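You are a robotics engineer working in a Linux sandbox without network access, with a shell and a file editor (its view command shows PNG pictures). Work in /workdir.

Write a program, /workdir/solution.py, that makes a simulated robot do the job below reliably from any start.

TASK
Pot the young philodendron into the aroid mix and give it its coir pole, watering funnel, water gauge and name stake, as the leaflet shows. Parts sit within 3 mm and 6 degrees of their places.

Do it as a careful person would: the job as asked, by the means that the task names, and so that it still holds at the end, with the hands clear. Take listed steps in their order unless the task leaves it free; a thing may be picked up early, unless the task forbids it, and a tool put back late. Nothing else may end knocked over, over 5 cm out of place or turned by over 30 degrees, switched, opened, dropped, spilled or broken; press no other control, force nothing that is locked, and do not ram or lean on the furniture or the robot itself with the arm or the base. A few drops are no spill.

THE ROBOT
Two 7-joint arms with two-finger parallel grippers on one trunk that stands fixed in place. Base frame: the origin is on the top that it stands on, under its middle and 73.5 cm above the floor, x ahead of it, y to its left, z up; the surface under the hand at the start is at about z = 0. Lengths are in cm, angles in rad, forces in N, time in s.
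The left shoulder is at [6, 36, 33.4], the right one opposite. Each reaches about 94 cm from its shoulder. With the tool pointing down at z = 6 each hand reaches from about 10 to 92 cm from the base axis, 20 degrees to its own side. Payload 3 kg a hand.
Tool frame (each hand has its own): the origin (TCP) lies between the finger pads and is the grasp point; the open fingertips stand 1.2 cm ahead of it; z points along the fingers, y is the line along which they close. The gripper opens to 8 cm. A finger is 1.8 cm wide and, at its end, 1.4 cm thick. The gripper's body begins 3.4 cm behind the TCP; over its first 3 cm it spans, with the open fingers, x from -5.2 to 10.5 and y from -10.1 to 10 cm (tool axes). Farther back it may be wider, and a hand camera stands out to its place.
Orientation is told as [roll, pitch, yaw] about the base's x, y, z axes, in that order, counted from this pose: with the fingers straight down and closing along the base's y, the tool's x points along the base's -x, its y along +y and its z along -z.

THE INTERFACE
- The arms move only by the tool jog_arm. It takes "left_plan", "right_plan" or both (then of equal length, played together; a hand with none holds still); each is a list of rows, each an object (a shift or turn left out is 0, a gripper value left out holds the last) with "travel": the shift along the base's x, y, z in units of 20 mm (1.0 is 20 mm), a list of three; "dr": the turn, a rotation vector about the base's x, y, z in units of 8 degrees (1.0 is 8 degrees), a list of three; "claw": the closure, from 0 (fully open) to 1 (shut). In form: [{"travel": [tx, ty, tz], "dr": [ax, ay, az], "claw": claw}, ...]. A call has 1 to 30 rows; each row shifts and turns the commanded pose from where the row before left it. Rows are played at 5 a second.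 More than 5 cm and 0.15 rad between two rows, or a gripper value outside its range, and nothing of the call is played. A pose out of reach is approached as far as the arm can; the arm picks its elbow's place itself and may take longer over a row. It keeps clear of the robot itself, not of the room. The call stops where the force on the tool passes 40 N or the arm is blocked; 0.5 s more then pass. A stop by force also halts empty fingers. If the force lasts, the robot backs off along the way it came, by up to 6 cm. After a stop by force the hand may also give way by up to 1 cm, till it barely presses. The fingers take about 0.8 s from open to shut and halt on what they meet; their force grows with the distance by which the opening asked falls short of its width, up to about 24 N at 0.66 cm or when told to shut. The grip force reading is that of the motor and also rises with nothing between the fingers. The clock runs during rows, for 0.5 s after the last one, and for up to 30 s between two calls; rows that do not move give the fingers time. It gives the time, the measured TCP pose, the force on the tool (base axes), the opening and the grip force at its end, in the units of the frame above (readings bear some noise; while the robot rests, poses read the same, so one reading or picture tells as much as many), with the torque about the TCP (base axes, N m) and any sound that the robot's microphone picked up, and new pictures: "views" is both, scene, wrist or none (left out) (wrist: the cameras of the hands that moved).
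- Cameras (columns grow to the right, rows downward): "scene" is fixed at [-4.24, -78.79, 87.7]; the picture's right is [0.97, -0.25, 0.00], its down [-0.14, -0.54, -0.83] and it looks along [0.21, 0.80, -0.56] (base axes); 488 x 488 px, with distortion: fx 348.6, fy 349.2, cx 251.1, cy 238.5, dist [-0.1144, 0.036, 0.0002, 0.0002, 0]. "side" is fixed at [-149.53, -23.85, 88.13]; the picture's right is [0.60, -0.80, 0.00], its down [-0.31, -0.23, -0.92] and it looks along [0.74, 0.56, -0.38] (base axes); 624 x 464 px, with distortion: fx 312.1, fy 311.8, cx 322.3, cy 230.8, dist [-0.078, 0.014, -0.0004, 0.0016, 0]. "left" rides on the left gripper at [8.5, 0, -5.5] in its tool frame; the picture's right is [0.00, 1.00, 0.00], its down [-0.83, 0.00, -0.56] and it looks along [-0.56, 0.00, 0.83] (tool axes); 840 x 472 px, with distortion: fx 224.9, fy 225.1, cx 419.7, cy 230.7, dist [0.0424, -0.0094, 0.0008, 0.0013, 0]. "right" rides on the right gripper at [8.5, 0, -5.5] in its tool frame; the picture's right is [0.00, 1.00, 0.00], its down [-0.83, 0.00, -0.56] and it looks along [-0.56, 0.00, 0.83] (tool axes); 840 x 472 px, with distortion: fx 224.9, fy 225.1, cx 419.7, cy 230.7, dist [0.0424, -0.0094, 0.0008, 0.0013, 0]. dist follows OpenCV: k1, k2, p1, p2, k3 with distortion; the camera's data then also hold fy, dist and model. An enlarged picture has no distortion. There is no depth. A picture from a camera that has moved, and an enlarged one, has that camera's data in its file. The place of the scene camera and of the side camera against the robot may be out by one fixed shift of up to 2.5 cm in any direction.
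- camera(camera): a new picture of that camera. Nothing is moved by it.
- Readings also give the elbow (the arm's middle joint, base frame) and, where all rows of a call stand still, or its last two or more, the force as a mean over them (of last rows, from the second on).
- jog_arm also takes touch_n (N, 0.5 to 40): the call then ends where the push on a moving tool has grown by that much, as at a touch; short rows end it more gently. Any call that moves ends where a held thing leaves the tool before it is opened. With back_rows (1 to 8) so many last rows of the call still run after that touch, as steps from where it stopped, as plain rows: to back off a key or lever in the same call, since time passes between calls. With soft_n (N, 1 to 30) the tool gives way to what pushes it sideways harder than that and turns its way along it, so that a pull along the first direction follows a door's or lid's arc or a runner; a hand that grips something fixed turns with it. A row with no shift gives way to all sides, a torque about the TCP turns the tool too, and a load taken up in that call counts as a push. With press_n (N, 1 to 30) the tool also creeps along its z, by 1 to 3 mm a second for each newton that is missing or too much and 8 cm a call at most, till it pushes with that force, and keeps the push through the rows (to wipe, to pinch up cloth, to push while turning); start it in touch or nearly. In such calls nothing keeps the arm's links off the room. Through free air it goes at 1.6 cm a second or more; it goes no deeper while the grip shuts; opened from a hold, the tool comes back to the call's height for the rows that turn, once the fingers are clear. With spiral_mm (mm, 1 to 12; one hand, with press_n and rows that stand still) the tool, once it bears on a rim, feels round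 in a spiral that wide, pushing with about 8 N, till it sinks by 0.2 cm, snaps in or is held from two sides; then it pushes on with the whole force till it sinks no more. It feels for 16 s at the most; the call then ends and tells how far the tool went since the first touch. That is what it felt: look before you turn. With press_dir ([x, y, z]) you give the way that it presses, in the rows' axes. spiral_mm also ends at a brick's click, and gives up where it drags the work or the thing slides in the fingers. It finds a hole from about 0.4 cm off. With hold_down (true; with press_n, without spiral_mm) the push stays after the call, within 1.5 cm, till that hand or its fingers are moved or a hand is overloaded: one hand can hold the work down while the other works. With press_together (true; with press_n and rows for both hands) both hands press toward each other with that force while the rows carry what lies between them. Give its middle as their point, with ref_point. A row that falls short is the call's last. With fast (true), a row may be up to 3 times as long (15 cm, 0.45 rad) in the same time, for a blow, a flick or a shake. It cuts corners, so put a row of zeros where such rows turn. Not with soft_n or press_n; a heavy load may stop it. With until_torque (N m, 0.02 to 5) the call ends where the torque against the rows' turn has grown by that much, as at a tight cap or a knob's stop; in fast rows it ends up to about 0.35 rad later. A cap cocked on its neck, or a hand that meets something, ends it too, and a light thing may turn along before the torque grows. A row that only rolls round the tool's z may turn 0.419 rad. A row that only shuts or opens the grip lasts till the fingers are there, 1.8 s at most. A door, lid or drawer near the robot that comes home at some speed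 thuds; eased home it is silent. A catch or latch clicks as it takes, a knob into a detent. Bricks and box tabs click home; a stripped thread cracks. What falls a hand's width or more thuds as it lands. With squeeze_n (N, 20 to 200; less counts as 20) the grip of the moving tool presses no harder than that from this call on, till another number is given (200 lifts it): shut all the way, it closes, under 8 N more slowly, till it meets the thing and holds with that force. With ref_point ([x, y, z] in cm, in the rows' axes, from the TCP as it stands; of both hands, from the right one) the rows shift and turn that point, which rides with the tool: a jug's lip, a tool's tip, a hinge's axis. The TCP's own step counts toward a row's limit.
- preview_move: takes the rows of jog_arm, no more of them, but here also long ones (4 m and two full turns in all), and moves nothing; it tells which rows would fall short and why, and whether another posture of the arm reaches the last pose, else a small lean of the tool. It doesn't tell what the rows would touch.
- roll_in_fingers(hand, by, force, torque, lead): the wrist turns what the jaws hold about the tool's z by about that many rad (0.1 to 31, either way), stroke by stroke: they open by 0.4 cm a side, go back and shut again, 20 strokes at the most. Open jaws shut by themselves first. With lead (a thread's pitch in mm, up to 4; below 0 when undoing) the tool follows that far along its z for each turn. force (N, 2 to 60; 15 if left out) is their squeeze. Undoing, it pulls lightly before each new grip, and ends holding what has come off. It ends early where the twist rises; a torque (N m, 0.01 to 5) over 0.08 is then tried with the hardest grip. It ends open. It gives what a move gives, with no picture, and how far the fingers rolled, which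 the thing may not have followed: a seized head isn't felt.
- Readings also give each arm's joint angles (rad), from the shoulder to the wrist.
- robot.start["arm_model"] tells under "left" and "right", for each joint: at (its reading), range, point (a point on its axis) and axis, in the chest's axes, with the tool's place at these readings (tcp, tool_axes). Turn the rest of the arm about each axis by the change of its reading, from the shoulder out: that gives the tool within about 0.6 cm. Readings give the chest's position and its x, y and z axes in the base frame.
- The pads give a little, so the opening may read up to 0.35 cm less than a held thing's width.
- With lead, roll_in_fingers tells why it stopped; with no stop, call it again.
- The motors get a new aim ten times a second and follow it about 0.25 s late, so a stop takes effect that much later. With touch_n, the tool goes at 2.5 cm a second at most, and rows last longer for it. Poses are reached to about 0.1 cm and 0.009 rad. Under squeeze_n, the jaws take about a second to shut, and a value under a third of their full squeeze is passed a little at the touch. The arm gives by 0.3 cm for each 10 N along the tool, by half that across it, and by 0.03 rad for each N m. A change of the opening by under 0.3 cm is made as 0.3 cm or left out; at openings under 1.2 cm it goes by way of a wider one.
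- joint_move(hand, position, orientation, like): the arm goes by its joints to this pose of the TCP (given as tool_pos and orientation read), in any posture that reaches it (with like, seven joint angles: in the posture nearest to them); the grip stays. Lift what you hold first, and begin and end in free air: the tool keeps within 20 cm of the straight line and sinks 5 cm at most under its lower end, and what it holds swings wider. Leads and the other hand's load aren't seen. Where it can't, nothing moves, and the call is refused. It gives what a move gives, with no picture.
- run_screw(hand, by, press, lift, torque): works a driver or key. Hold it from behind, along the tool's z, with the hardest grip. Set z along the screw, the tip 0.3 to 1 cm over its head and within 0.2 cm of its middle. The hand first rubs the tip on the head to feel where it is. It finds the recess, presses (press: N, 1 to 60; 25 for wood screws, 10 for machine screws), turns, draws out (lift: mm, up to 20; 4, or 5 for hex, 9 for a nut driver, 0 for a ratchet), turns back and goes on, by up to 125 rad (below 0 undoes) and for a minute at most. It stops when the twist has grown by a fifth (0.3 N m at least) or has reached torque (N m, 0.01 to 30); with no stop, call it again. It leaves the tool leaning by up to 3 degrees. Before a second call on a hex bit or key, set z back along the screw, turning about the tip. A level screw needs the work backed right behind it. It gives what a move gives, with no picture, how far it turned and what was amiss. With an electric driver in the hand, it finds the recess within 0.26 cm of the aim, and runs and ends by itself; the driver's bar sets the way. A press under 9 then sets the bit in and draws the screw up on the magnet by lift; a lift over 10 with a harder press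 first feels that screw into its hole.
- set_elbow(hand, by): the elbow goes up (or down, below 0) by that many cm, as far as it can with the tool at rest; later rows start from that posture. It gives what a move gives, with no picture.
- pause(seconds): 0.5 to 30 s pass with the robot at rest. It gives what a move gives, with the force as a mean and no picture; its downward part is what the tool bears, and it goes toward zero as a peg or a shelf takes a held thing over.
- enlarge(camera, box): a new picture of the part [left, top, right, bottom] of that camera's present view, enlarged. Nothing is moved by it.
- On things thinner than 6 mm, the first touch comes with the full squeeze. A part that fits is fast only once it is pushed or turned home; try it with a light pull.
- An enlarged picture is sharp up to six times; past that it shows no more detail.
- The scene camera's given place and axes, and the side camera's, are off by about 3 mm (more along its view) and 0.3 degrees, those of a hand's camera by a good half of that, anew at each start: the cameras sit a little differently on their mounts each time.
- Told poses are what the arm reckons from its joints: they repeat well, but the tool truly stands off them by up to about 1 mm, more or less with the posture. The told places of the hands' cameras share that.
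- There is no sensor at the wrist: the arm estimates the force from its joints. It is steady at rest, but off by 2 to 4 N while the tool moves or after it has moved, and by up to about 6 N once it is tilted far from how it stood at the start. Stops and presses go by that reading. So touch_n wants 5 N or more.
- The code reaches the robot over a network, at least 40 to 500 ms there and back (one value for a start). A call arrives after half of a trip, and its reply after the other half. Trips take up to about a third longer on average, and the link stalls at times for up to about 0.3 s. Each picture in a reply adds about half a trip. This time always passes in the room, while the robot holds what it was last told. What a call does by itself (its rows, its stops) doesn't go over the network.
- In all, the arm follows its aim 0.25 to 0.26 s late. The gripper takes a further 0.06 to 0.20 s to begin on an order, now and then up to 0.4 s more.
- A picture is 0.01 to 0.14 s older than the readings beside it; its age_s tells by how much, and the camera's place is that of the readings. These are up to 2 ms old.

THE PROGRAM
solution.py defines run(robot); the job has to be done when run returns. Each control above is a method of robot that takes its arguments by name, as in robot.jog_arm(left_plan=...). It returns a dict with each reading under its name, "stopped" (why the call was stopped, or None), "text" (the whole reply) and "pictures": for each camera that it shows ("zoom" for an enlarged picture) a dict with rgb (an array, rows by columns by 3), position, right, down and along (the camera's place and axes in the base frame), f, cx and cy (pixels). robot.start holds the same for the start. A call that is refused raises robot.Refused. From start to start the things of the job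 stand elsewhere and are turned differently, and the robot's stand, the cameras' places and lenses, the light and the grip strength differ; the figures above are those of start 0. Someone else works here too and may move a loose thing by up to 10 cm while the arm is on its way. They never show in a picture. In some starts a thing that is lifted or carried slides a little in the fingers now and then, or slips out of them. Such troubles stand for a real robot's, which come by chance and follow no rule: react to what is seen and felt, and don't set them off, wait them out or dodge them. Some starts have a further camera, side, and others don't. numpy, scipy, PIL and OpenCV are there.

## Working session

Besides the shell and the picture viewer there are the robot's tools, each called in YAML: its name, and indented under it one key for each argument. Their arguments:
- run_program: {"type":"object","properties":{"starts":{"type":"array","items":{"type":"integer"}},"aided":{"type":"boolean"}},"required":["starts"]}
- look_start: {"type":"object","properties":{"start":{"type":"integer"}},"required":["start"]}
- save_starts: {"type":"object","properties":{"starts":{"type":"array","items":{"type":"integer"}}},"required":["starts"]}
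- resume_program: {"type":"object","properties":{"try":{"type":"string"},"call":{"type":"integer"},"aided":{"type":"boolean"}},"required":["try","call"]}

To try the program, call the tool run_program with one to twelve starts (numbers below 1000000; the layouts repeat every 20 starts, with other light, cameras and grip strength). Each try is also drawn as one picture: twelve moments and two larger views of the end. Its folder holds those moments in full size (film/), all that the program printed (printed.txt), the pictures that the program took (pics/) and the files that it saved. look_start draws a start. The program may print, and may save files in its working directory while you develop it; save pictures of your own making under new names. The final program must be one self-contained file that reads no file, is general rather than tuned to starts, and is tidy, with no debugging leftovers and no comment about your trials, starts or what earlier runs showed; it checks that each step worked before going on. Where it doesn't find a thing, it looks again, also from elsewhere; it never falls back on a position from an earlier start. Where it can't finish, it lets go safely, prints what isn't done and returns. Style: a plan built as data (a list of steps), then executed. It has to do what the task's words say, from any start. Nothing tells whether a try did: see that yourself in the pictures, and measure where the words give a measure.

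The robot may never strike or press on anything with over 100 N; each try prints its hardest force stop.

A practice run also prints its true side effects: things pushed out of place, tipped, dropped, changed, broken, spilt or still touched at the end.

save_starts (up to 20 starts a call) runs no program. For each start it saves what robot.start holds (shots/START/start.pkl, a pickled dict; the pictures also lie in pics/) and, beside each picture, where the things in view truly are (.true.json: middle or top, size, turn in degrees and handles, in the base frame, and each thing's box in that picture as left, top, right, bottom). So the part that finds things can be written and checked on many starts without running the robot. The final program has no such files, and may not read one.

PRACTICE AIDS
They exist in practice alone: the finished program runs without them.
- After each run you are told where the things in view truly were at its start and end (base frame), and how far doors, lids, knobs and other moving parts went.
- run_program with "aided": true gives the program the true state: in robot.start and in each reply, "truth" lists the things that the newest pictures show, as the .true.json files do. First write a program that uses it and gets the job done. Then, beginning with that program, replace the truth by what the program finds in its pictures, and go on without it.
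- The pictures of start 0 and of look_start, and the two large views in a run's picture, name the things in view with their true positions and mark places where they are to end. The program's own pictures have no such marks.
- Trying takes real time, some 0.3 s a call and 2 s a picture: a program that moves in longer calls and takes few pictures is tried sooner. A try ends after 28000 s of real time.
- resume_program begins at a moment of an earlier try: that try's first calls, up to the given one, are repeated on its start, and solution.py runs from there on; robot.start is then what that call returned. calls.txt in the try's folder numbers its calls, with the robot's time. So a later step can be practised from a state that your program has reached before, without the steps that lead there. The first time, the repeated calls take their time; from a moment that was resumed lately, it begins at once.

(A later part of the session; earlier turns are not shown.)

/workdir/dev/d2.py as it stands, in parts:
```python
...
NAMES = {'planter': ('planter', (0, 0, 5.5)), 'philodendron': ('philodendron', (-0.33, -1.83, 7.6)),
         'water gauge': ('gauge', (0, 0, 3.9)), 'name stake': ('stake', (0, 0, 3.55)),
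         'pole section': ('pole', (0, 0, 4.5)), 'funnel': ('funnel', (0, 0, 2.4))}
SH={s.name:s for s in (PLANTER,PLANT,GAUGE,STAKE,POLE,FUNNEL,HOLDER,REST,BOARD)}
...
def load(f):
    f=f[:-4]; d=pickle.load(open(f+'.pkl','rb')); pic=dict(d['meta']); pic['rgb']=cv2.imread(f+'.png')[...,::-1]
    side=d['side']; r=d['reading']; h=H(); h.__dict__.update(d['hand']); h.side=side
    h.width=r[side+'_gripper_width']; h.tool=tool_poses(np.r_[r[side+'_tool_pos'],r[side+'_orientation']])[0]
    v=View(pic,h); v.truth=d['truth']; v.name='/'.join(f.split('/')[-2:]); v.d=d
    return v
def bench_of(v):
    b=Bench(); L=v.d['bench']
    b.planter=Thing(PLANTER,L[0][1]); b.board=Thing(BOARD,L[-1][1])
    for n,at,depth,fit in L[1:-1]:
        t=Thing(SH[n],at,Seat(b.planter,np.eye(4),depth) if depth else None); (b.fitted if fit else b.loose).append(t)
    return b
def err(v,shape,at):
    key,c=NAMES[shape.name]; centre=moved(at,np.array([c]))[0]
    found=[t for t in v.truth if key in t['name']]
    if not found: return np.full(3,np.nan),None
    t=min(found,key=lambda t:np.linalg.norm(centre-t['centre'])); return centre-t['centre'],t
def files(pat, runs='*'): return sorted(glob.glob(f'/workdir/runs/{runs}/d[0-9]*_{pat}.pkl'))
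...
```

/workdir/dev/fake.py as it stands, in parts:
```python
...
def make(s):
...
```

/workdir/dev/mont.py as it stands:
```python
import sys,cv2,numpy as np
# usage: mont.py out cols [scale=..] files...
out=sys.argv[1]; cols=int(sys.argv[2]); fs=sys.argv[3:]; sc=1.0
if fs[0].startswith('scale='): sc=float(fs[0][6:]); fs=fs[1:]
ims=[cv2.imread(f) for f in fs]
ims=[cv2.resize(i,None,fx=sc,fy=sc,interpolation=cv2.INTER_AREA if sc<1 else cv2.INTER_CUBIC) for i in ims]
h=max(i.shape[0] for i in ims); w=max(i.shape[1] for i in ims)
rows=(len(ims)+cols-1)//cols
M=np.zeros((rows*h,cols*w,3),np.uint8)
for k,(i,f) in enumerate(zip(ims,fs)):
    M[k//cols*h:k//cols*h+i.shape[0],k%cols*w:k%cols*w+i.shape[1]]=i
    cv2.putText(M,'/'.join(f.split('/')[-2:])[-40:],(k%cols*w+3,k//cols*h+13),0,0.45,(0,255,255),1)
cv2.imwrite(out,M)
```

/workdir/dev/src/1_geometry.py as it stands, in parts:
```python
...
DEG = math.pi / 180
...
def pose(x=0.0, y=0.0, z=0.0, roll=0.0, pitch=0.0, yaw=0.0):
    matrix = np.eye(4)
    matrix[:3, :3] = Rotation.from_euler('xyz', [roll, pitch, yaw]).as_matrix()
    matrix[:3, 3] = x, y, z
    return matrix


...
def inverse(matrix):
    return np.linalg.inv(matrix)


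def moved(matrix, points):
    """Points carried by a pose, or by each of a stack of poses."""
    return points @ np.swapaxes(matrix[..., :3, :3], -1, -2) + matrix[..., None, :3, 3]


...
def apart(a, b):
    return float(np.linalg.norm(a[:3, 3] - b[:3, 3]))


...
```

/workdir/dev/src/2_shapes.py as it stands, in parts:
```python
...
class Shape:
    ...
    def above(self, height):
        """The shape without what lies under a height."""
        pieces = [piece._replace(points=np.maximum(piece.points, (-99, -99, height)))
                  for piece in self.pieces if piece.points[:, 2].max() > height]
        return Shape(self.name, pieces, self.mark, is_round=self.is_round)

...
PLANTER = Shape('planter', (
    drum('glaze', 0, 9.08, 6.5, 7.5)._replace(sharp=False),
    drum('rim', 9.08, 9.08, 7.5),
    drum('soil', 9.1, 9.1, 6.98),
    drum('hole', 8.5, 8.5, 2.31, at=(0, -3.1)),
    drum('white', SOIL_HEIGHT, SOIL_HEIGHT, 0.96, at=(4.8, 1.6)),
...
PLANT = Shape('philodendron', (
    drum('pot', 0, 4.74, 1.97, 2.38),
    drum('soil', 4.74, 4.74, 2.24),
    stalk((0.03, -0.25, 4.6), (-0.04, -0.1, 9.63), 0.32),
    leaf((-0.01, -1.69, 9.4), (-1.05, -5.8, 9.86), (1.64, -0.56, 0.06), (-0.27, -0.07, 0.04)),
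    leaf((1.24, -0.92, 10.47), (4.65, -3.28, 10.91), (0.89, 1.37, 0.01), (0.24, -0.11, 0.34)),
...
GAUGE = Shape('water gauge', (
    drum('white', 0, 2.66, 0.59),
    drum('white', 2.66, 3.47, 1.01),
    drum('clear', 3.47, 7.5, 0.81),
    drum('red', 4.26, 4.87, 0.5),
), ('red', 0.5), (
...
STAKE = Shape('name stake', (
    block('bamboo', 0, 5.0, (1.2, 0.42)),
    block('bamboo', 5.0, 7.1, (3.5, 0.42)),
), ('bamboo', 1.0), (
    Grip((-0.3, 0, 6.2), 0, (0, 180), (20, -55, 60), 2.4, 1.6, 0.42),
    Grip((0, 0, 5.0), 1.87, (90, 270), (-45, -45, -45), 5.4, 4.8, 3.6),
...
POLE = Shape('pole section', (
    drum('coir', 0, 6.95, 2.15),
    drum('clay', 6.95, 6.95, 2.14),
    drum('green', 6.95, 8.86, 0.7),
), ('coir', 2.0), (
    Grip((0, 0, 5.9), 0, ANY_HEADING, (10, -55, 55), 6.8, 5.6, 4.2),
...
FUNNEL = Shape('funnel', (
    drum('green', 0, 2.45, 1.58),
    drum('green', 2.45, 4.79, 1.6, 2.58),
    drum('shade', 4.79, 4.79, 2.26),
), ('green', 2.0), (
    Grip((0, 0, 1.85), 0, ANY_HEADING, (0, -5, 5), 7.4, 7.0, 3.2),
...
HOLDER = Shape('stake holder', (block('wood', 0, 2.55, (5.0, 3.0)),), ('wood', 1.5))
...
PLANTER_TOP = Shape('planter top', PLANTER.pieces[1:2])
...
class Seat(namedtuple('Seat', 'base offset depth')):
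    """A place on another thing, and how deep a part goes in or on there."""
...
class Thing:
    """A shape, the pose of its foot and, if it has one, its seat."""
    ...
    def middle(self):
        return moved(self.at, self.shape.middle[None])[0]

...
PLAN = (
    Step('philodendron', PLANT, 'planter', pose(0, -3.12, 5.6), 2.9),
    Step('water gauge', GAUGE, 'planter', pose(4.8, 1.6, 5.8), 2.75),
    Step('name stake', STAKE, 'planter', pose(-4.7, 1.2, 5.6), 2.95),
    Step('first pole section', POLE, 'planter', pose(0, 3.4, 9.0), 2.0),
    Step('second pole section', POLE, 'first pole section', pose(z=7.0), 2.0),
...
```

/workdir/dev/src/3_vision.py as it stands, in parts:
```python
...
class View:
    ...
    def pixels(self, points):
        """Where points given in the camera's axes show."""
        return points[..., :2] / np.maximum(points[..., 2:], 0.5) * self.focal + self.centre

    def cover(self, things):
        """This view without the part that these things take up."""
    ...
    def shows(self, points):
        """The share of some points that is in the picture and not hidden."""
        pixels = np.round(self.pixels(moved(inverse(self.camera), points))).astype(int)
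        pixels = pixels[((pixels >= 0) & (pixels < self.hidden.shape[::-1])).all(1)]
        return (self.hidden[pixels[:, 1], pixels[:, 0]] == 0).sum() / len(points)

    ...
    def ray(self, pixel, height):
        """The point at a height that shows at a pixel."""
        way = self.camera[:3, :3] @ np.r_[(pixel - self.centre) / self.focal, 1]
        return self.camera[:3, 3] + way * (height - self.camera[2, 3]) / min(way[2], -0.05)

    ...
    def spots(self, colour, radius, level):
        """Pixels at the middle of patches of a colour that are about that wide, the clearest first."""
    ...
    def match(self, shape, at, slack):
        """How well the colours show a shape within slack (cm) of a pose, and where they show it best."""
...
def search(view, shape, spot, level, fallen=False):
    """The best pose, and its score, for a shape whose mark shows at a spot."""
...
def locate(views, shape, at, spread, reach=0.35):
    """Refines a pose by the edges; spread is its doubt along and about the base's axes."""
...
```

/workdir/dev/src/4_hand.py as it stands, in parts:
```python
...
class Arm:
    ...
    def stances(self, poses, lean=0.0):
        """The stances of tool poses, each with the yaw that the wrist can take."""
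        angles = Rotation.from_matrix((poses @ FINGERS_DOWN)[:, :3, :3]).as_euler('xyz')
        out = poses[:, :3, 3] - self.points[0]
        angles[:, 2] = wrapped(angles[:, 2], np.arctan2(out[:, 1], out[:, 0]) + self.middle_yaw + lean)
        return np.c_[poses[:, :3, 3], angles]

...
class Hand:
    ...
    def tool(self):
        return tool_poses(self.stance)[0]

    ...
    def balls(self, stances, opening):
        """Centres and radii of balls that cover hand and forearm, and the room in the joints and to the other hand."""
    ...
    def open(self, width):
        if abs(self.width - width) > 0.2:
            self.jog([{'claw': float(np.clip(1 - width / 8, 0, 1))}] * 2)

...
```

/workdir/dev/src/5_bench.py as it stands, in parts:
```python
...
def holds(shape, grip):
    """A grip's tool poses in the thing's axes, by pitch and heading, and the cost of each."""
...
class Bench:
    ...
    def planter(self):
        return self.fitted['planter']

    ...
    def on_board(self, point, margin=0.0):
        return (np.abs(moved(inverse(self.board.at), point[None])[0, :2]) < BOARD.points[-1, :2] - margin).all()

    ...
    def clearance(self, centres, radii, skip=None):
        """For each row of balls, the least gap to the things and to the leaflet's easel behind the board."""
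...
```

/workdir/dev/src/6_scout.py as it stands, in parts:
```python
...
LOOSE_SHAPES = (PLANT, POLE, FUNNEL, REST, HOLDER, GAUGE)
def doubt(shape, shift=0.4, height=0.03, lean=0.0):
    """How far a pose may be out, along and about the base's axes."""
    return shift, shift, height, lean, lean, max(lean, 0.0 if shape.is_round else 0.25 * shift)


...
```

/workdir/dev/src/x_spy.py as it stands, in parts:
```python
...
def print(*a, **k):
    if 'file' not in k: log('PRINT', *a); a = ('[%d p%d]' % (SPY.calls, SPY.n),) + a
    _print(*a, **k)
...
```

View /workdir/view/a.png

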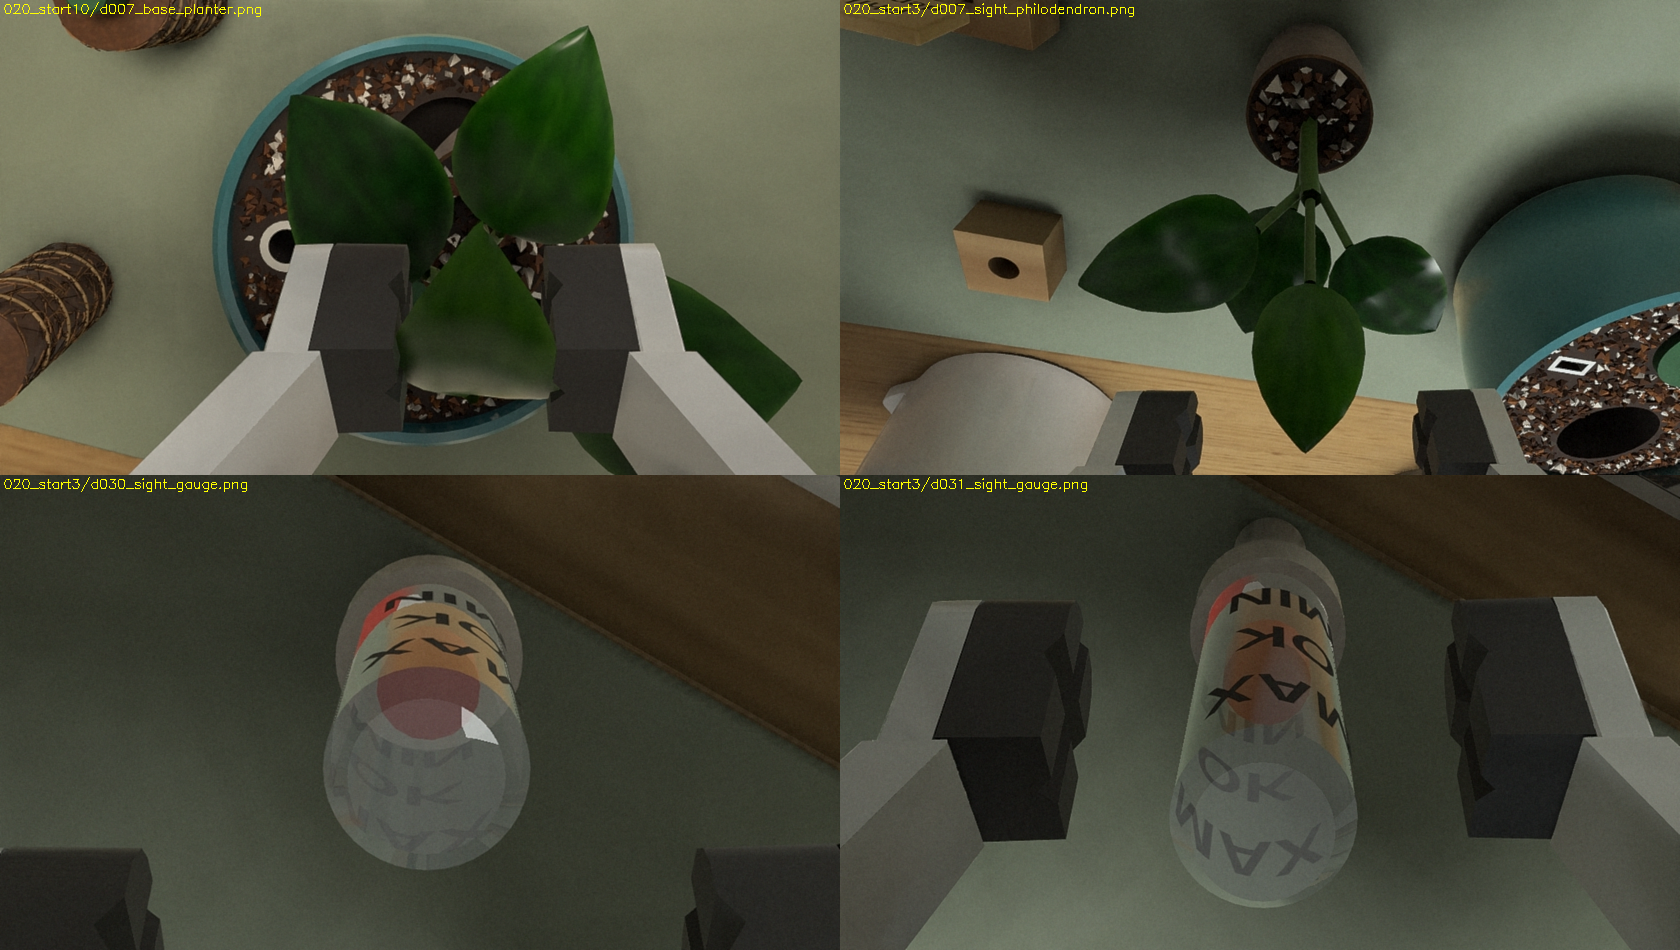

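```bash
cd /workdir; cat > dev/t_sure.py <<'E'
exec(open('/workdir/dev/d2.py').read())
from collections import defaultdict
R=defaultdict(list); rng=np.random.default_rng(int(sys.argv[1]))
def trial(v,shape,at,spread):
    best=(0,0,0,at)
    for g in (at,v.match(shape,at,1.2)[1]):
        su,a=locate([v],shape,g,spread); m=v.match(shape,a,.1)[0]
        if su*m>best[0]: best=(su*m,su,m,a)
    return best
for S,key in ((PLANTER,'planter'),(PLANT,'philodendron'),(GAUGE,'gauge'),(STAKE,'stake'),(POLE,'pole'),(FUNNEL,'funnel'))[int(sys.argv[1])::2]:
    F=files(f'sight_{key}','0[12][09]_*')+files(f'base_{key}','0[12][09]_*')
    for f in [F[i] for i in rng.permutation(len(F))[:45]]:
        v=load(f); b=bench_of(v); k,c=NAMES[S.name]
        T=[t for t in v.truth if k in t['name'] and t['tilt']<4]
        if not T: continue
        A=[pose(*t['centre'],yaw=t['yaw']*DEG*(not S.is_round))@pose(*(-np.array(c))) for t in T]
        px=lambda a: np.linalg.norm(v.pixels(moved(inverse(v.camera)@a,S.middle[None]))[0]-(420,236))
        at=min(A,key=px)
        if px(at)>250: continue
        seated=at[2,3]>5; shape=S.above(2.15) if S is STAKE and not seated else S.above(2.9) if seated and not S.is_hollow else S
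        cov=[Thing(SH[v.hand.load[0]],v.hand.tool@v.hand.load[1])] if v.hand.load else []
        if S is PLANTER: cov+=[t for t in b.fitted if t.seat]
        v=v.cover(cov); sp=doubt(S)
        r=trial(v,shape,at,sp); R[key,'true'].append(r[:3])
        for _ in range(2):
            t=rng.uniform(0,6.3); d=rng.uniform(4,8); g=pose(d*math.cos(t),d*math.sin(t))@at
            r=trial(v,shape,g,sp)
            if apart(r[3],at)>1 and v.shows(moved(r[3],shape.points))>.3: R[key,'false'].append(r[:3])
for k in sorted(R):
    x=np.array(R[k]); print(k,len(x),'prod/support/match',np.percentile(x,[0,5,50] if k[1]=='true' else [50,90,100],axis=0).T.round(2).tolist())
E
python dev/t_sure.py 0 > /tmp/p1 & python dev/t_sure.py 1 > /tmp/p2; wait; cat /tmp/p1 /tmp/p2; grep -E "SIGHT|HELD|held fit|LOWER|PRINT|confirm name" runs/020_start7/log.txt | sed -n '/LOWER gauge/,$p' | cut -c1-150 | head -40
```

```text
[79 p15] LOWER gauge gap -0.07 [0.06 0.01]
[83 p16] SIGHT gauge True [31.43 -1.25  6.7 ] err [-0.07  0.04 -0.  ] tilt 0.2/0 misfit 0.13
[89 p17]     confirm name stake 0.46 [37.96 33.59  1.29] tilt 2
[94 p18]     confirm name stake 0.05 [38.04 33.61  1.29] tilt 0
[94 p18]     confirm name stake 0.24 [38.22 33.56  1.29] tilt 0
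[94 p18] SIGHT stake True [38.22 33.56  1.29] err [ 0.12  0.06 -0.06] tilt 0.0/2 yaw -90.2/-90.0 misfit 0.66
[97 p19]     confirm name stake 0.26 [38.21 33.63  1.29] tilt 0
[97 p19]     confirm name stake 0.26 [38.21 33.63  1.29] tilt 0
[97 p19] SIGHT stake True [38.21 33.63  1.29] err [ 0.11  0.13 -0.06] tilt 0.0/2 yaw -89.8/-90.0 misfit 0.63
[100 p20]     confirm name stake 0.19 [38.2  33.66  1.29] tilt 0
[100 p20]     confirm name stake 0.19 [38.2  33.66  1.29] tilt 0
[100 p20] SIGHT stake True [38.2  33.66  1.29] err [ 0.1   0.16 -0.06] tilt 0.0/2 yaw -89.7/-90.0 misfit 0.62
[108 p21] SIGHT holder True [37.96 33.52  0.86]  
[110 p22]     held fit 0.85 foot [ 0.02  0.   -0.02] swing 0.7 before err [-0.04  0.1   0.  ] tilt 0.3/1 yaw -89.8/-90.0
[110 p22] HELD err [-0.04  0.1   0.  ] tilt 0.3/1 yaw -89.8/-90.0
[115 p22] LOWER stake gap 0.02 [-0.01  0.01]
[123 p23]     confirm name stake 0.43 [37.95 33.56  1.29] tilt 1
[128 p24]     confirm name stake 0.14 [38.13 33.5   1.3 ] tilt 0
[128 p24]     confirm name stake 0.24 [38.16 33.5   1.29] tilt 0
[128 p24] SIGHT stake True [38.16 33.5   1.29] err [ 0.06  0.1  -0.06] tilt 0.0/1 yaw -90.1/-90.0 misfit 0.56
[131 p25]     confirm name stake 0.28 [38.16 33.55  1.3 ] tilt 0
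[131 p25]     confirm name stake 0.28 [38.16 33.56  1.3 ] tilt 0
[131 p25] SIGHT stake True [38.16 33.55  1.3 ] err [ 0.06  0.15 -0.05] tilt 0.0/1 yaw -89.4/-90.0 misfit 0.54
[134 p26]     confirm name stake 0.23 [38.15 33.59  1.29] tilt 0
[134 p26]     confirm name stake 0.23 [38.15 33.59  1.3 ] tilt 0
[134 p26] SIGHT stake True [38.15 33.59  1.29] err [ 0.05  0.19 -0.06] tilt 0.0/1 yaw -89.6/-90.0 misfit 0.51
[142 p27] SIGHT holder True [37.96 33.55  0.86]  
[144 p28]     held fit 0.86 foot [ 0.01  0.   -0.06] swing 0.8 before err [-0.04  0.19 -0.01] tilt 0.3/0 yaw -89.6/-90.0
[144 p28] HELD err [-0.04  0.19 -0.01] tilt 0.3/0 yaw -89.6/-90.0
[149 p28] LOWER stake gap 2.11 [ 0.07 -0.01]
[153 p28] LOWER stake gap 0.02 [0.   0.03]
[161 p29]     confirm name stake 0.34 [37.83 33.53  1.29] tilt 1
[166 p30]     confirm name stake 0.27 [37.83 33.51  1.3 ] tilt 0
[166 p30]     confirm name stake 0.27 [37.83 33.51  1.3 ] tilt 0
[166 p30] SIGHT stake True [37.83 33.51  1.3 ] err [-0.07  0.11 -0.05] tilt 0.0/1 yaw -89.8/-90.0 misfit 0.23
[169 p31]     confirm name stake 0.24 [37.83 33.56  1.3 ] tilt 0
[169 p31]     confirm name stake 0.24 [37.83 33.56  1.31] tilt 0
[169 p31] SIGHT stake True [37.83 33.56  1.3 ] err [-0.07  0.16 -0.05] tilt 0.0/1 yaw -89.8/-90.0 misfit 0.20
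[172 p32]     confirm name stake 0.22 [37.82 33.67  1.32] tilt 0
[172 p32]     confirm name stake 0.22 [37.82 33.67  1.32] tilt 0Traceback (most recent call last):
  File "/workdir/dev/t_sure.py", line 13, in <module>
    v=load(f); b=bench_of(v); k,c=NAMES[S.name]
                 ~~~~~~~~^^^
  File "<string>", line 18, in bench_of
AttributeError: property 'planter' of 'Bench' object has no setter
Traceback (most recent call last):
  File "/workdir/dev/t_sure.py", line 13, in <module>
    v=load(f); b=bench_of(v); k,c=NAMES[S.name]
                 ~~~~~~~~^^^
  File "<string>", line 18, in bench_of
AttributeError: property 'planter' of 'Bench' object has no setter
```

```bash
cd /workdir; python - <<'E'
s=open('dev/d2.py').read()
s=s.replace("b.planter=Thing(PLANTER,L[0][1]);","b.fitted['planter']=Thing(PLANTER,L[0][1]);")
s=s.replace("(b.fitted if fit else b.loose).append(t)","b.fitted.update({len(b.fitted):t}) if fit else b.loose.append(t)")
open('dev/d2.py','w').write(s)
E
sed -i 's/for t in b.fitted if t.seat/for t in b.fitted.values() if t.seat/' dev/t_sure.py
python dev/t_sure.py 0 > /tmp/p1 & python dev/t_sure.py 1 > /tmp/p2; wait; cat /tmp/p1 /tmp/p2
cat > dev/t_stk.py <<'E'
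exec(open('/workdir/dev/fake.py').read())
np.set_printoptions(precision=2)
for s in (3,0):
    job=make(s); b=job.bench; h=job.scout.hands[0]
    b.loose=[t for t in b.loose if t.shape not in (PLANT,GAUGE)]
    for st in PLAN[:2]: seat=Seat(b.planter,st.offset,st.depth); b.fitted[st.part]=Thing(st.shape,seat.at,seat)
    th=[t for t in b.loose if t.shape is STAKE][0]; seat=Seat(b.planter,PLAN[2].offset,3); g=STAKE.grips[0]
    poses,cost=holds(STAKE,g); print(s,b.planter.at[:2,3])
    for i,p in enumerate(range(-55,61,5)):
        for j in (0,1):
            out=[]
            for at,w in ((th.at,g.opening),(seat.at,g.release)):
                st=h.arm.stances((at@poses[i,j])[None]); c,r,room=h.balls(st,w)
                out.append((round(st[0,5]/DEG),round(float(room[0]),2),round(float(b.clearance(c,r,th)[0]),1),round(float((c[...,2]-r).min()-.9),1)))
            if out[1][2]>-0.2 and abs(p)>=30: print(p,j,cost[i,j],out)
E
python dev/t_stk.py
```

```text
('gauge', 'false') 13 prod/support/match [[0.0, 0.01, 0.02], [0.02, 0.21, 0.41], [0.01, 0.06, 0.08]]
('gauge', 'true') 45 prod/support/match [[0.09, 0.1, 0.44], [0.57, 0.6, 0.7], [0.14, 0.15, 0.67]]
('planter', 'false') 76 prod/support/match [[0.01, 0.02, 0.03], [0.15, 0.2, 0.25], [0.05, 0.1, 0.17]]
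('planter', 'true') 45 prod/support/match [[0.12, 0.13, 0.29], [0.73, 0.74, 0.83], [0.15, 0.16, 0.36]]
('pole', 'false') 28 prod/support/match [[0.01, 0.02, 0.02], [0.11, 0.22, 0.31], [0.06, 0.13, 0.16]]
('pole', 'true') 45 prod/support/match [[0.18, 0.28, 0.37], [0.49, 0.52, 0.57], [0.37, 0.53, 0.65]]
('funnel', 'false') 17 prod/support/match [[0.0, 0.01, 0.02], [0.03, 0.09, 0.14], [0.04, 0.12, 0.16]]
('funnel', 'true') 20 prod/support/match [[0.26, 0.29, 0.65], [0.68, 0.7, 0.77], [0.3, 0.4, 0.83]]
('philodendron', 'false') 71 prod/support/match [[0.01, 0.02, 0.03], [0.08, 0.12, 0.16], [0.07, 0.16, 0.22]]
('philodendron', 'true') 44 prod/support/match [[0.23, 0.24, 0.34], [0.45, 0.49, 0.54], [0.48, 0.5, 0.62]]
('stake', 'false') 12 prod/support/match [[0.0, 0.05, 0.06], [0.05, 0.31, 0.33], [0.04, 0.15, 0.18]]
('stake', 'true') 39 prod/support/match [[0.17, 0.2, 0.3], [0.32, 0.42, 0.55], [0.3, 0.3, 0.65]]
3 [30.   3.5]
-55 0 9.375 [(-90, 0.24, 2.7, 0.1), (-90, -0.52, 0.6, 5.3)]
-55 1 9.375 [(90, -0.83, 2.6, 0.1), (-270, 0.33, -0.1, 5.3)]
-50 0 8.75 [(-90, 0.22, 2.7, 0.9), (-90, -0.52, 0.6, 6.1)]
-50 1 8.75 [(90, -0.8, 2.6, 0.9), (-270, 0.31, -0.1, 6.1)]
-45 0 8.125 [(-90, 0.29, 2.6, 1.8), (-90, -0.5, 0.4, 7.0)]
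-45 1 8.125 [(90, -0.76, 2.6, 1.8), (-270, 0.28, -0.1, 7.0)]
-40 0 7.5 [(-90, 0.26, 2.6, 2.7), (-90, -0.46, 0.2, 7.9)]
-40 1 7.5 [(90, -0.72, 2.6, 2.7), (-270, 0.26, -0.1, 7.9)]
-35 0 6.875 [(-90, 0.24, 2.6, 3.6), (-90, 0.22, 0.1, 8.8)]
-35 1 6.875 [(90, -0.67, 2.6, 3.6), (-270, 0.22, -0.1, 8.8)]
-30 0 6.25 [(-90, 0.22, 2.6, 4.5), (-90, 0.15, 0.1, 9.7)]
-30 1 6.25 [(90, -0.61, 2.6, 4.5), (-270, 0.19, -0.1, 9.7)]
30 0 1.25 [(-90, 0.24, 2.6, 5.1), (-90, 0.53, -0.1, 10.3)]
30 1 1.25 [(90, 0.22, 2.6, 5.1), (-270, -0.69, 0.1, 10.3)]
35 0 1.875 [(-90, 0.27, 2.6, 5.1), (-90, 0.58, -0.1, 10.3)]
35 1 1.875 [(90, 0.24, 2.6, 5.1), (-270, -0.76, 0.1, 10.3)]
40 0 2.5 [(-90, 0.29, 2.6, 5.1), (-90, 0.64, -0.1, 10.3)]
40 1 2.5 [(90, 0.26, 2.6, 5.1), (-270, -0.86, 0.2, 10.3)]
45 0 3.125 [(-90, 0.33, 2.6, 5.1), (-90, 0.7, -0.1, 10.3)]
45 1 3.125 [(90, 0.29, 2.6, 5.1), (-270, -2.72, 0.4, 10.3)]
50 0 3.75 [(-90, 0.36, 2.6, 5.1), (-90, 0.75, -0.1, 10.3)]
50 1 3.75 [(90, 0.32, 2.7, 5.1), (-270, -1.09, 0.6, 10.3)]
55 0 4.375 [(-90, 0.39, 2.6, 4.8), (-90, 0.81, -0.1, 10.0)]
55 1 4.375 [(90, 0.35, 2.7, 4.8), (-270, -1.0, 0.6, 10.0)]
60 0 5.0 [(-90, 0.43, 2.7, 4.2), (-90, 0.86, -0.1, 9.4)]
60 1 5.0 [(90, 0.38, 2.7, 4.2), (-270, -1.0, 0.7, 9.4)]
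0 [35.   3.5]
-55 0 9.375 [(-90, 0.48, 2.7, 0.1), (-90, 0.3, 0.6, 5.3)]
-55 1 9.375 [(90, -0.76, 2.6, 0.1), (90, -0.82, -0.1, 5.3)]
-50 0 8.75 [(-90, 0.45, 2.7, 0.9), (-90, 0.3, 0.6, 6.1)]
-50 1 8.75 [(90, -0.72, 2.6, 0.9), (90, -0.8, -0.1, 6.1)]
-45 0 8.125 [(-90, 0.43, 2.6, 1.8), (-90, 0.31, 0.4, 7.0)]
-45 1 8.125 [(90, -0.69, 2.6, 1.8), (90, -0.78, -0.1, 7.0)]
-40 0 7.5 [(-90, 0.4, 2.6, 2.7), (-90, 0.32, 0.2, 7.9)]
-40 1 7.5 [(90, -0.64, 2.6, 2.7), (90, -0.76, -0.1, 7.9)]
-35 0 6.875 [(-90, 0.38, 2.6, 3.6), (-90, 0.25, 0.1, 8.8)]
-35 1 6.875 [(90, -0.59, 2.6, 3.6), (90, -0.73, -0.1, 8.8)]
-30 0 6.25 [(-90, 0.36, 2.6, 4.5), (-90, 0.17, 0.1, 9.7)]
-30 1 6.25 [(90, -0.53, 2.6, 4.5), (90, -0.69, -0.1, 9.7)]
30 0 1.25 [(-90, 0.38, 2.6, 5.1), (-90, 0.63, -0.1, 10.3)]
30 1 1.25 [(90, 0.36, 2.6, 5.1), (90, 0.17, 0.1, 10.3)]
35 0 1.875 [(-90, 0.4, 2.6, 5.1), (-90, 0.68, -0.1, 10.3)]
35 1 1.875 [(90, 0.38, 2.6, 5.1), (90, 0.25, 0.1, 10.3)]
40 0 2.5 [(-90, 0.43, 2.6, 5.1), (-90, 0.73, -0.1, 10.3)]
40 1 2.5 [(90, 0.4, 2.6, 5.1), (90, 0.32, 0.2, 10.3)]
45 0 3.125 [(-90, 0.46, 2.6, 5.1), (-90, 0.79, -0.1, 10.3)]
45 1 3.125 [(90, 0.43, 2.6, 5.1), (90, 0.31, 0.4, 10.3)]
50 0 3.75 [(-90, 0.49, 2.6, 5.1), (-90, 0.84, -0.1, 10.3)]
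50 1 3.75 [(90, 0.45, 2.7, 5.1), (90, 0.3, 0.6, 10.3)]
55 0 4.375 [(-90, 0.52, 2.6, 4.8), (-90, 0.9, -0.1, 10.0)]
55 1 4.375 [(90, 0.48, 2.7, 4.8), (90, 0.3, 0.6, 10.0)]
60 0 5.0 [(-90, 0.56, 2.7, 4.2), (-90, 0.95, -0.1, 9.4)]
60 1 5.0 [(90, 0.51, 2.7, 4.2), (90, 0.29, 0.7, 9.4)]
```

```bash
cd /workdir; sed -n '/REVIEW 7/,$p' runs/020_start8/log.txt | grep -E "SIGHT|confirm" | cut -c1-130 | head -44 | grep -v "confirm phil"; f=$(sed -n '/REVIEW 7/,$p' runs/020_start8/log.txt | grep SIGHT | sed 's/.* p\([0-9]*\)\].*/\1/' | uniq | head -4); python dev/mont.py view/a.png 2 $(for i in $f; do ls runs/020_start8/d0$i*.png; done)
```

```text
[349 p63]     confirm planter 0.25 [34.91 -6.51  0.88] tilt 0
[349 p63]     confirm planter 0.25 [34.91 -6.51  0.88] tilt 0
[349 p63] SIGHT planter True [34.91 -6.51  0.88] err [-0.09 -0.01 -0.02] tilt 0.0/0 yaw -90.1/-90.0 
[349 p63] SIGHT philodendron True [31.82 -6.62  6.48] err [-0.02 -0.08 -0.03] tilt 0.1/0 yaw -90.3/-91.0 misfit 0.23
[349 p63]     confirm water gauge 0.35 [ 36.51 -11.26   6.68] tilt 0
[349 p63]     confirm water gauge 0.35 [ 36.51 -11.26   6.68] tilt 0
[349 p63] SIGHT gauge True [ 36.51 -11.26   6.68] err [ 0.01  0.04 -0.02] tilt 0.0/0 misfit 0.12
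[349 p63]     confirm name stake 0.49 [36.2  -1.78  6.42] tilt 2
[349 p63]     confirm name stake 0.49 [36.2  -1.78  6.42] tilt 2
[349 p63] SIGHT stake True [36.2  -1.78  6.42] err [-0.01  0.01 -0.13] tilt 1.7/1 yaw -89.5/-90.0 misfit 0.34
[349 p63]     confirm pole section 0.07 [38.34 -6.56  9.9 ] tilt 0
[349 p63]     confirm pole section 0.09 [38.11 -6.91  9.9 ] tilt 0
[349 p63] SIGHT pole False [38.4  -6.54  9.9 ] err [ 0.1  -0.04  0.  ] tilt 0.0/0 misfit 0.20
[349 p63]     confirm pole section 0.08 [38.29 -6.49 16.92] tilt 0
[349 p63]     confirm pole section 0.11 [37.74 -7.85 16.92] tilt 0
[349 p63] SIGHT pole False [38.4  -6.52 16.92] err [ 0.1  -0.02  0.02] tilt 0.0/0 misfit 0.04
[349 p63]     confirm pole section 0.19 [38.26 -6.69 23.92] tilt 0
[349 p63]     confirm pole section 0.11 [37.86 -7.52 23.92] tilt 0
[349 p63] SIGHT pole True [38.26 -6.69 23.92] err [-0.03 -0.28  0.02] tilt 0.2/0 misfit 0.47
[349 p63]     confirm funnel 0.74 [38.37 -6.62 30.87] tilt 0
[349 p63]     confirm funnel 0.74 [38.37 -6.62 30.87] tilt 0
[349 p63] SIGHT funnel True [38.37 -6.62 30.87] err [-0.03 -0.12 -0.03] tilt 0.1/0 misfit 0.24
[357 p64]     confirm planter 0.28 [34.87 -6.52  0.88] tilt 0
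[357 p64]     confirm planter 0.28 [34.87 -6.52  0.88] tilt 0
[357 p64] SIGHT planter True [34.87 -6.52  0.88] err [-0.13 -0.02 -0.02] tilt 0.0/0 yaw -90.1/-90.0 
[357 p64]     confirm pole section 0.10 [38.35 -6.62  9.9 ] tilt 0
[357 p64]     confirm pole section 0.11 [37.92 -5.74  9.9 ] tilt 0
[357 p64] SIGHT pole False [38.36 -6.54  9.9 ] err [ 0.06 -0.04  0.  ] tilt 0.0/0 misfit 0.20
[357 p64]     confirm pole section 0.12 [38.24 -6.51 16.92] tilt 0
[357 p64]     confirm pole section 0.11 [37.66 -5.14 16.91] tilt 0
[357 p64] SIGHT pole False [38.36 -6.52 16.92] err [ 0.06 -0.02  0.02] tilt 0.0/0 misfit 0.04
[364 p65]     confirm planter 0.21 [34.85 -6.53  0.87] tilt 0
[364 p65]     confirm planter 0.21 [34.85 -6.53  0.87] tilt 0
[364 p65] SIGHT planter True [34.85 -6.53  0.87] err [-0.15 -0.03 -0.03] tilt 0.0/0 yaw -85.3/-90.0 
[364 p65]     confirm pole section 0.12 [38.55 -6.38  9.9 ] tilt 0
[364 p65]     confirm pole section 0.11 [38.14 -6.73  9.89] tilt 0
[364 p65] SIGHT pole False [38.33 -6.26  9.9 ] err [ 0.03  0.24 -0.  ] tilt 0.0/0 misfit 0.20
[364 p65]     confirm pole section 0.10 [38.4  -6.47 16.91] tilt 0
```

View /workdir/view/a.png

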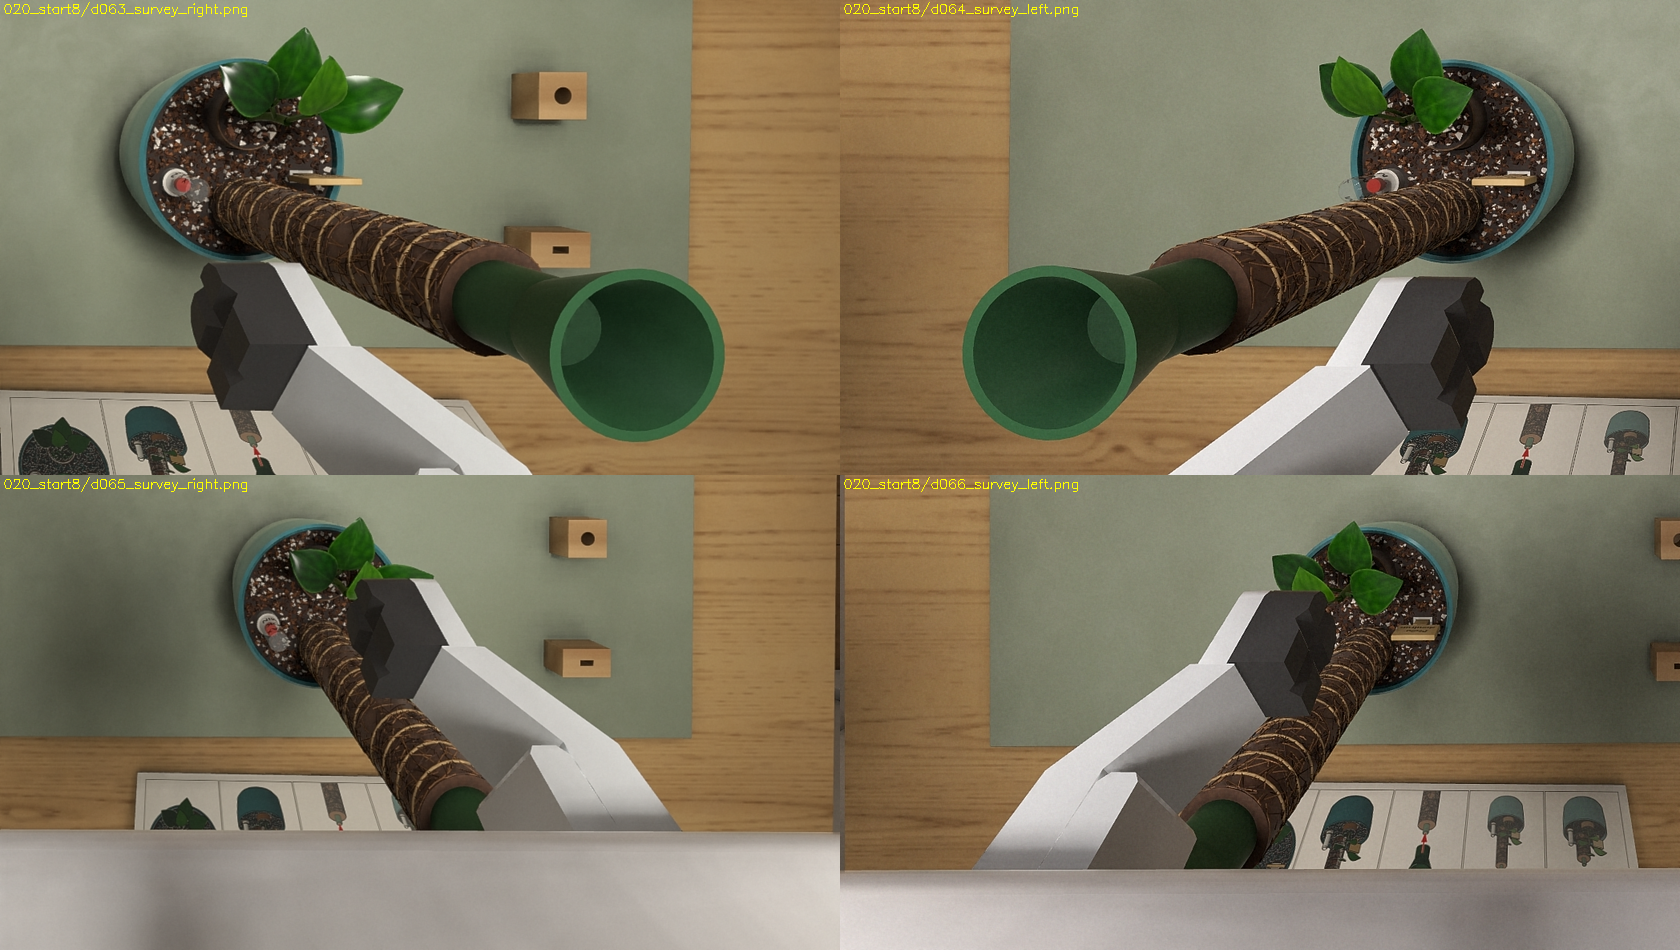

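```bash
cd /workdir; cat > dev/t_surv.py <<'E'
exec(open('/workdir/dev/d2.py').read())
rng=np.random.default_rng(1); R=[]
F=[]
for run in sorted(glob.glob('/workdir/runs/0[12][09]_*')):
    f=files('survey_*',os.path.basename(run)); F+=[f[i] for i in rng.permutation(len(f))[:9]]
for f in F[int(sys.argv[1])::2]:
    v=load(f)
    if not v.d['bench'] or v.hand.board_colour is None: continue
    b=bench_of(v); v=v.cover([Thing(PLANTER_TOP,b.planter.at)]+[t for t in b.fitted.values() if t.seat]); p=b.planter.at[:3,3]
    for S in LOOSE_SHAPES:
        for spot in v.spots(*S.mark,b.level)[:8]:
            point=v.ray(spot,b.level+2)
            if not b.on_board(point,-14 if S.grips else 1) or not v.shows(point[None]): continue
            sc,at=search(v,S,spot,b.level)
            if not b.on_board(Thing(S,at).middle): sc,at=search(v,S,spot,b.level-.9)
            if sc<.15: continue
            su,at=locate([v],S,at,doubt(S)); m=v.match(S,at,.1)[0]
            e=np.linalg.norm(at[:2,3]-p[:2]-((8,30) if S is HOLDER else (-5,30))) if not S.grips else np.linalg.norm(err(v,S,at)[0])
            R.append((S.name,bool(e<.7),sc,su,m,v.name,at[:3,3],e))
            if e<.7: v=v.cover([Thing(S,at)])
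pickle.dump(R,open(f'/tmp/surv{sys.argv[1]}.pkl','wb'))
E
python dev/t_surv.py 0 & python dev/t_surv.py 1; wait; python - <<'E'
import pickle,numpy as np
np.set_printoptions(precision=2,suppress=True)
R=pickle.load(open('/tmp/surv0.pkl','rb'))+pickle.load(open('/tmp/surv1.pkl','rb'))
for n in sorted({r[0] for r in R}):
    for ok in (True,False):
        x=sorted([r for r in R if r[0]==n and r[1]==ok],key=lambda r:r[3]*max(r[4],0)**.5*(1 if ok else -1))
        print(n,ok,len(x),' '.join('%.2f(%.2f %.2f %.2f%s)'%(r[3]*max(r[4],0)**.5,r[2],r[3],r[4],'' if ok else ' e%.0f'%r[7]) for r in x[:4]))
E
```

```text
drilled block True 52 0.32(0.18 0.76 0.18) 0.33(0.19 0.76 0.18) 0.33(0.19 0.77 0.19) 0.34(0.19 0.78 0.19)
drilled block False 48 0.24(0.40 0.38 0.41 e14) 0.24(0.40 0.38 0.41 e14) 0.22(0.15 0.55 0.15 e12) 0.21(0.38 0.34 0.38 e14)
funnel True 23 0.41(0.24 0.83 0.24) 0.59(0.67 0.73 0.66) 0.60(0.64 0.75 0.63) 0.60(0.66 0.74 0.66)
funnel False 18 0.20(0.16 0.50 0.16 e41) 0.19(0.15 0.48 0.16 e21) 0.19(0.17 0.46 0.17 e21) 0.12(0.17 0.29 0.17 e27)
philodendron True 15 0.29(0.30 0.53 0.30) 0.30(0.32 0.53 0.32) 0.30(0.25 0.62 0.24) 0.35(0.50 0.49 0.50)
philodendron False 4 0.16(0.38 0.26 0.38 e2) 0.10(0.17 0.26 0.16 e22) 0.05(0.17 0.12 0.17 e33) 0.04(0.16 0.11 0.16 e34)
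pole section True 74 0.12(0.16 0.31 0.16) 0.30(0.23 0.62 0.23) 0.31(0.24 0.62 0.24) 0.32(0.25 0.63 0.25)
pole section False 77 0.26(0.43 0.39 0.44 e1) 0.18(0.21 0.38 0.21 e4) 0.17(0.21 0.38 0.21 e4) 0.17(0.22 0.37 0.22 e4)
stake holder True 52 0.26(0.20 0.57 0.20) 0.30(0.20 0.67 0.20) 0.30(0.19 0.68 0.20) 0.34(0.20 0.76 0.21)
stake holder False 1 0.10(0.17 0.25 0.15 e77)
water gauge True 24 0.25(0.31 0.45 0.30) 0.25(0.33 0.45 0.31) 0.28(0.28 0.53 0.27) 0.28(0.27 0.53 0.28)
water gauge False 113 0.20(0.46 0.29 0.45 e3) 0.20(0.20 0.45 0.19 e27) 0.17(0.18 0.43 0.17 e27) 0.17(0.17 0.43 0.16 e29)
```

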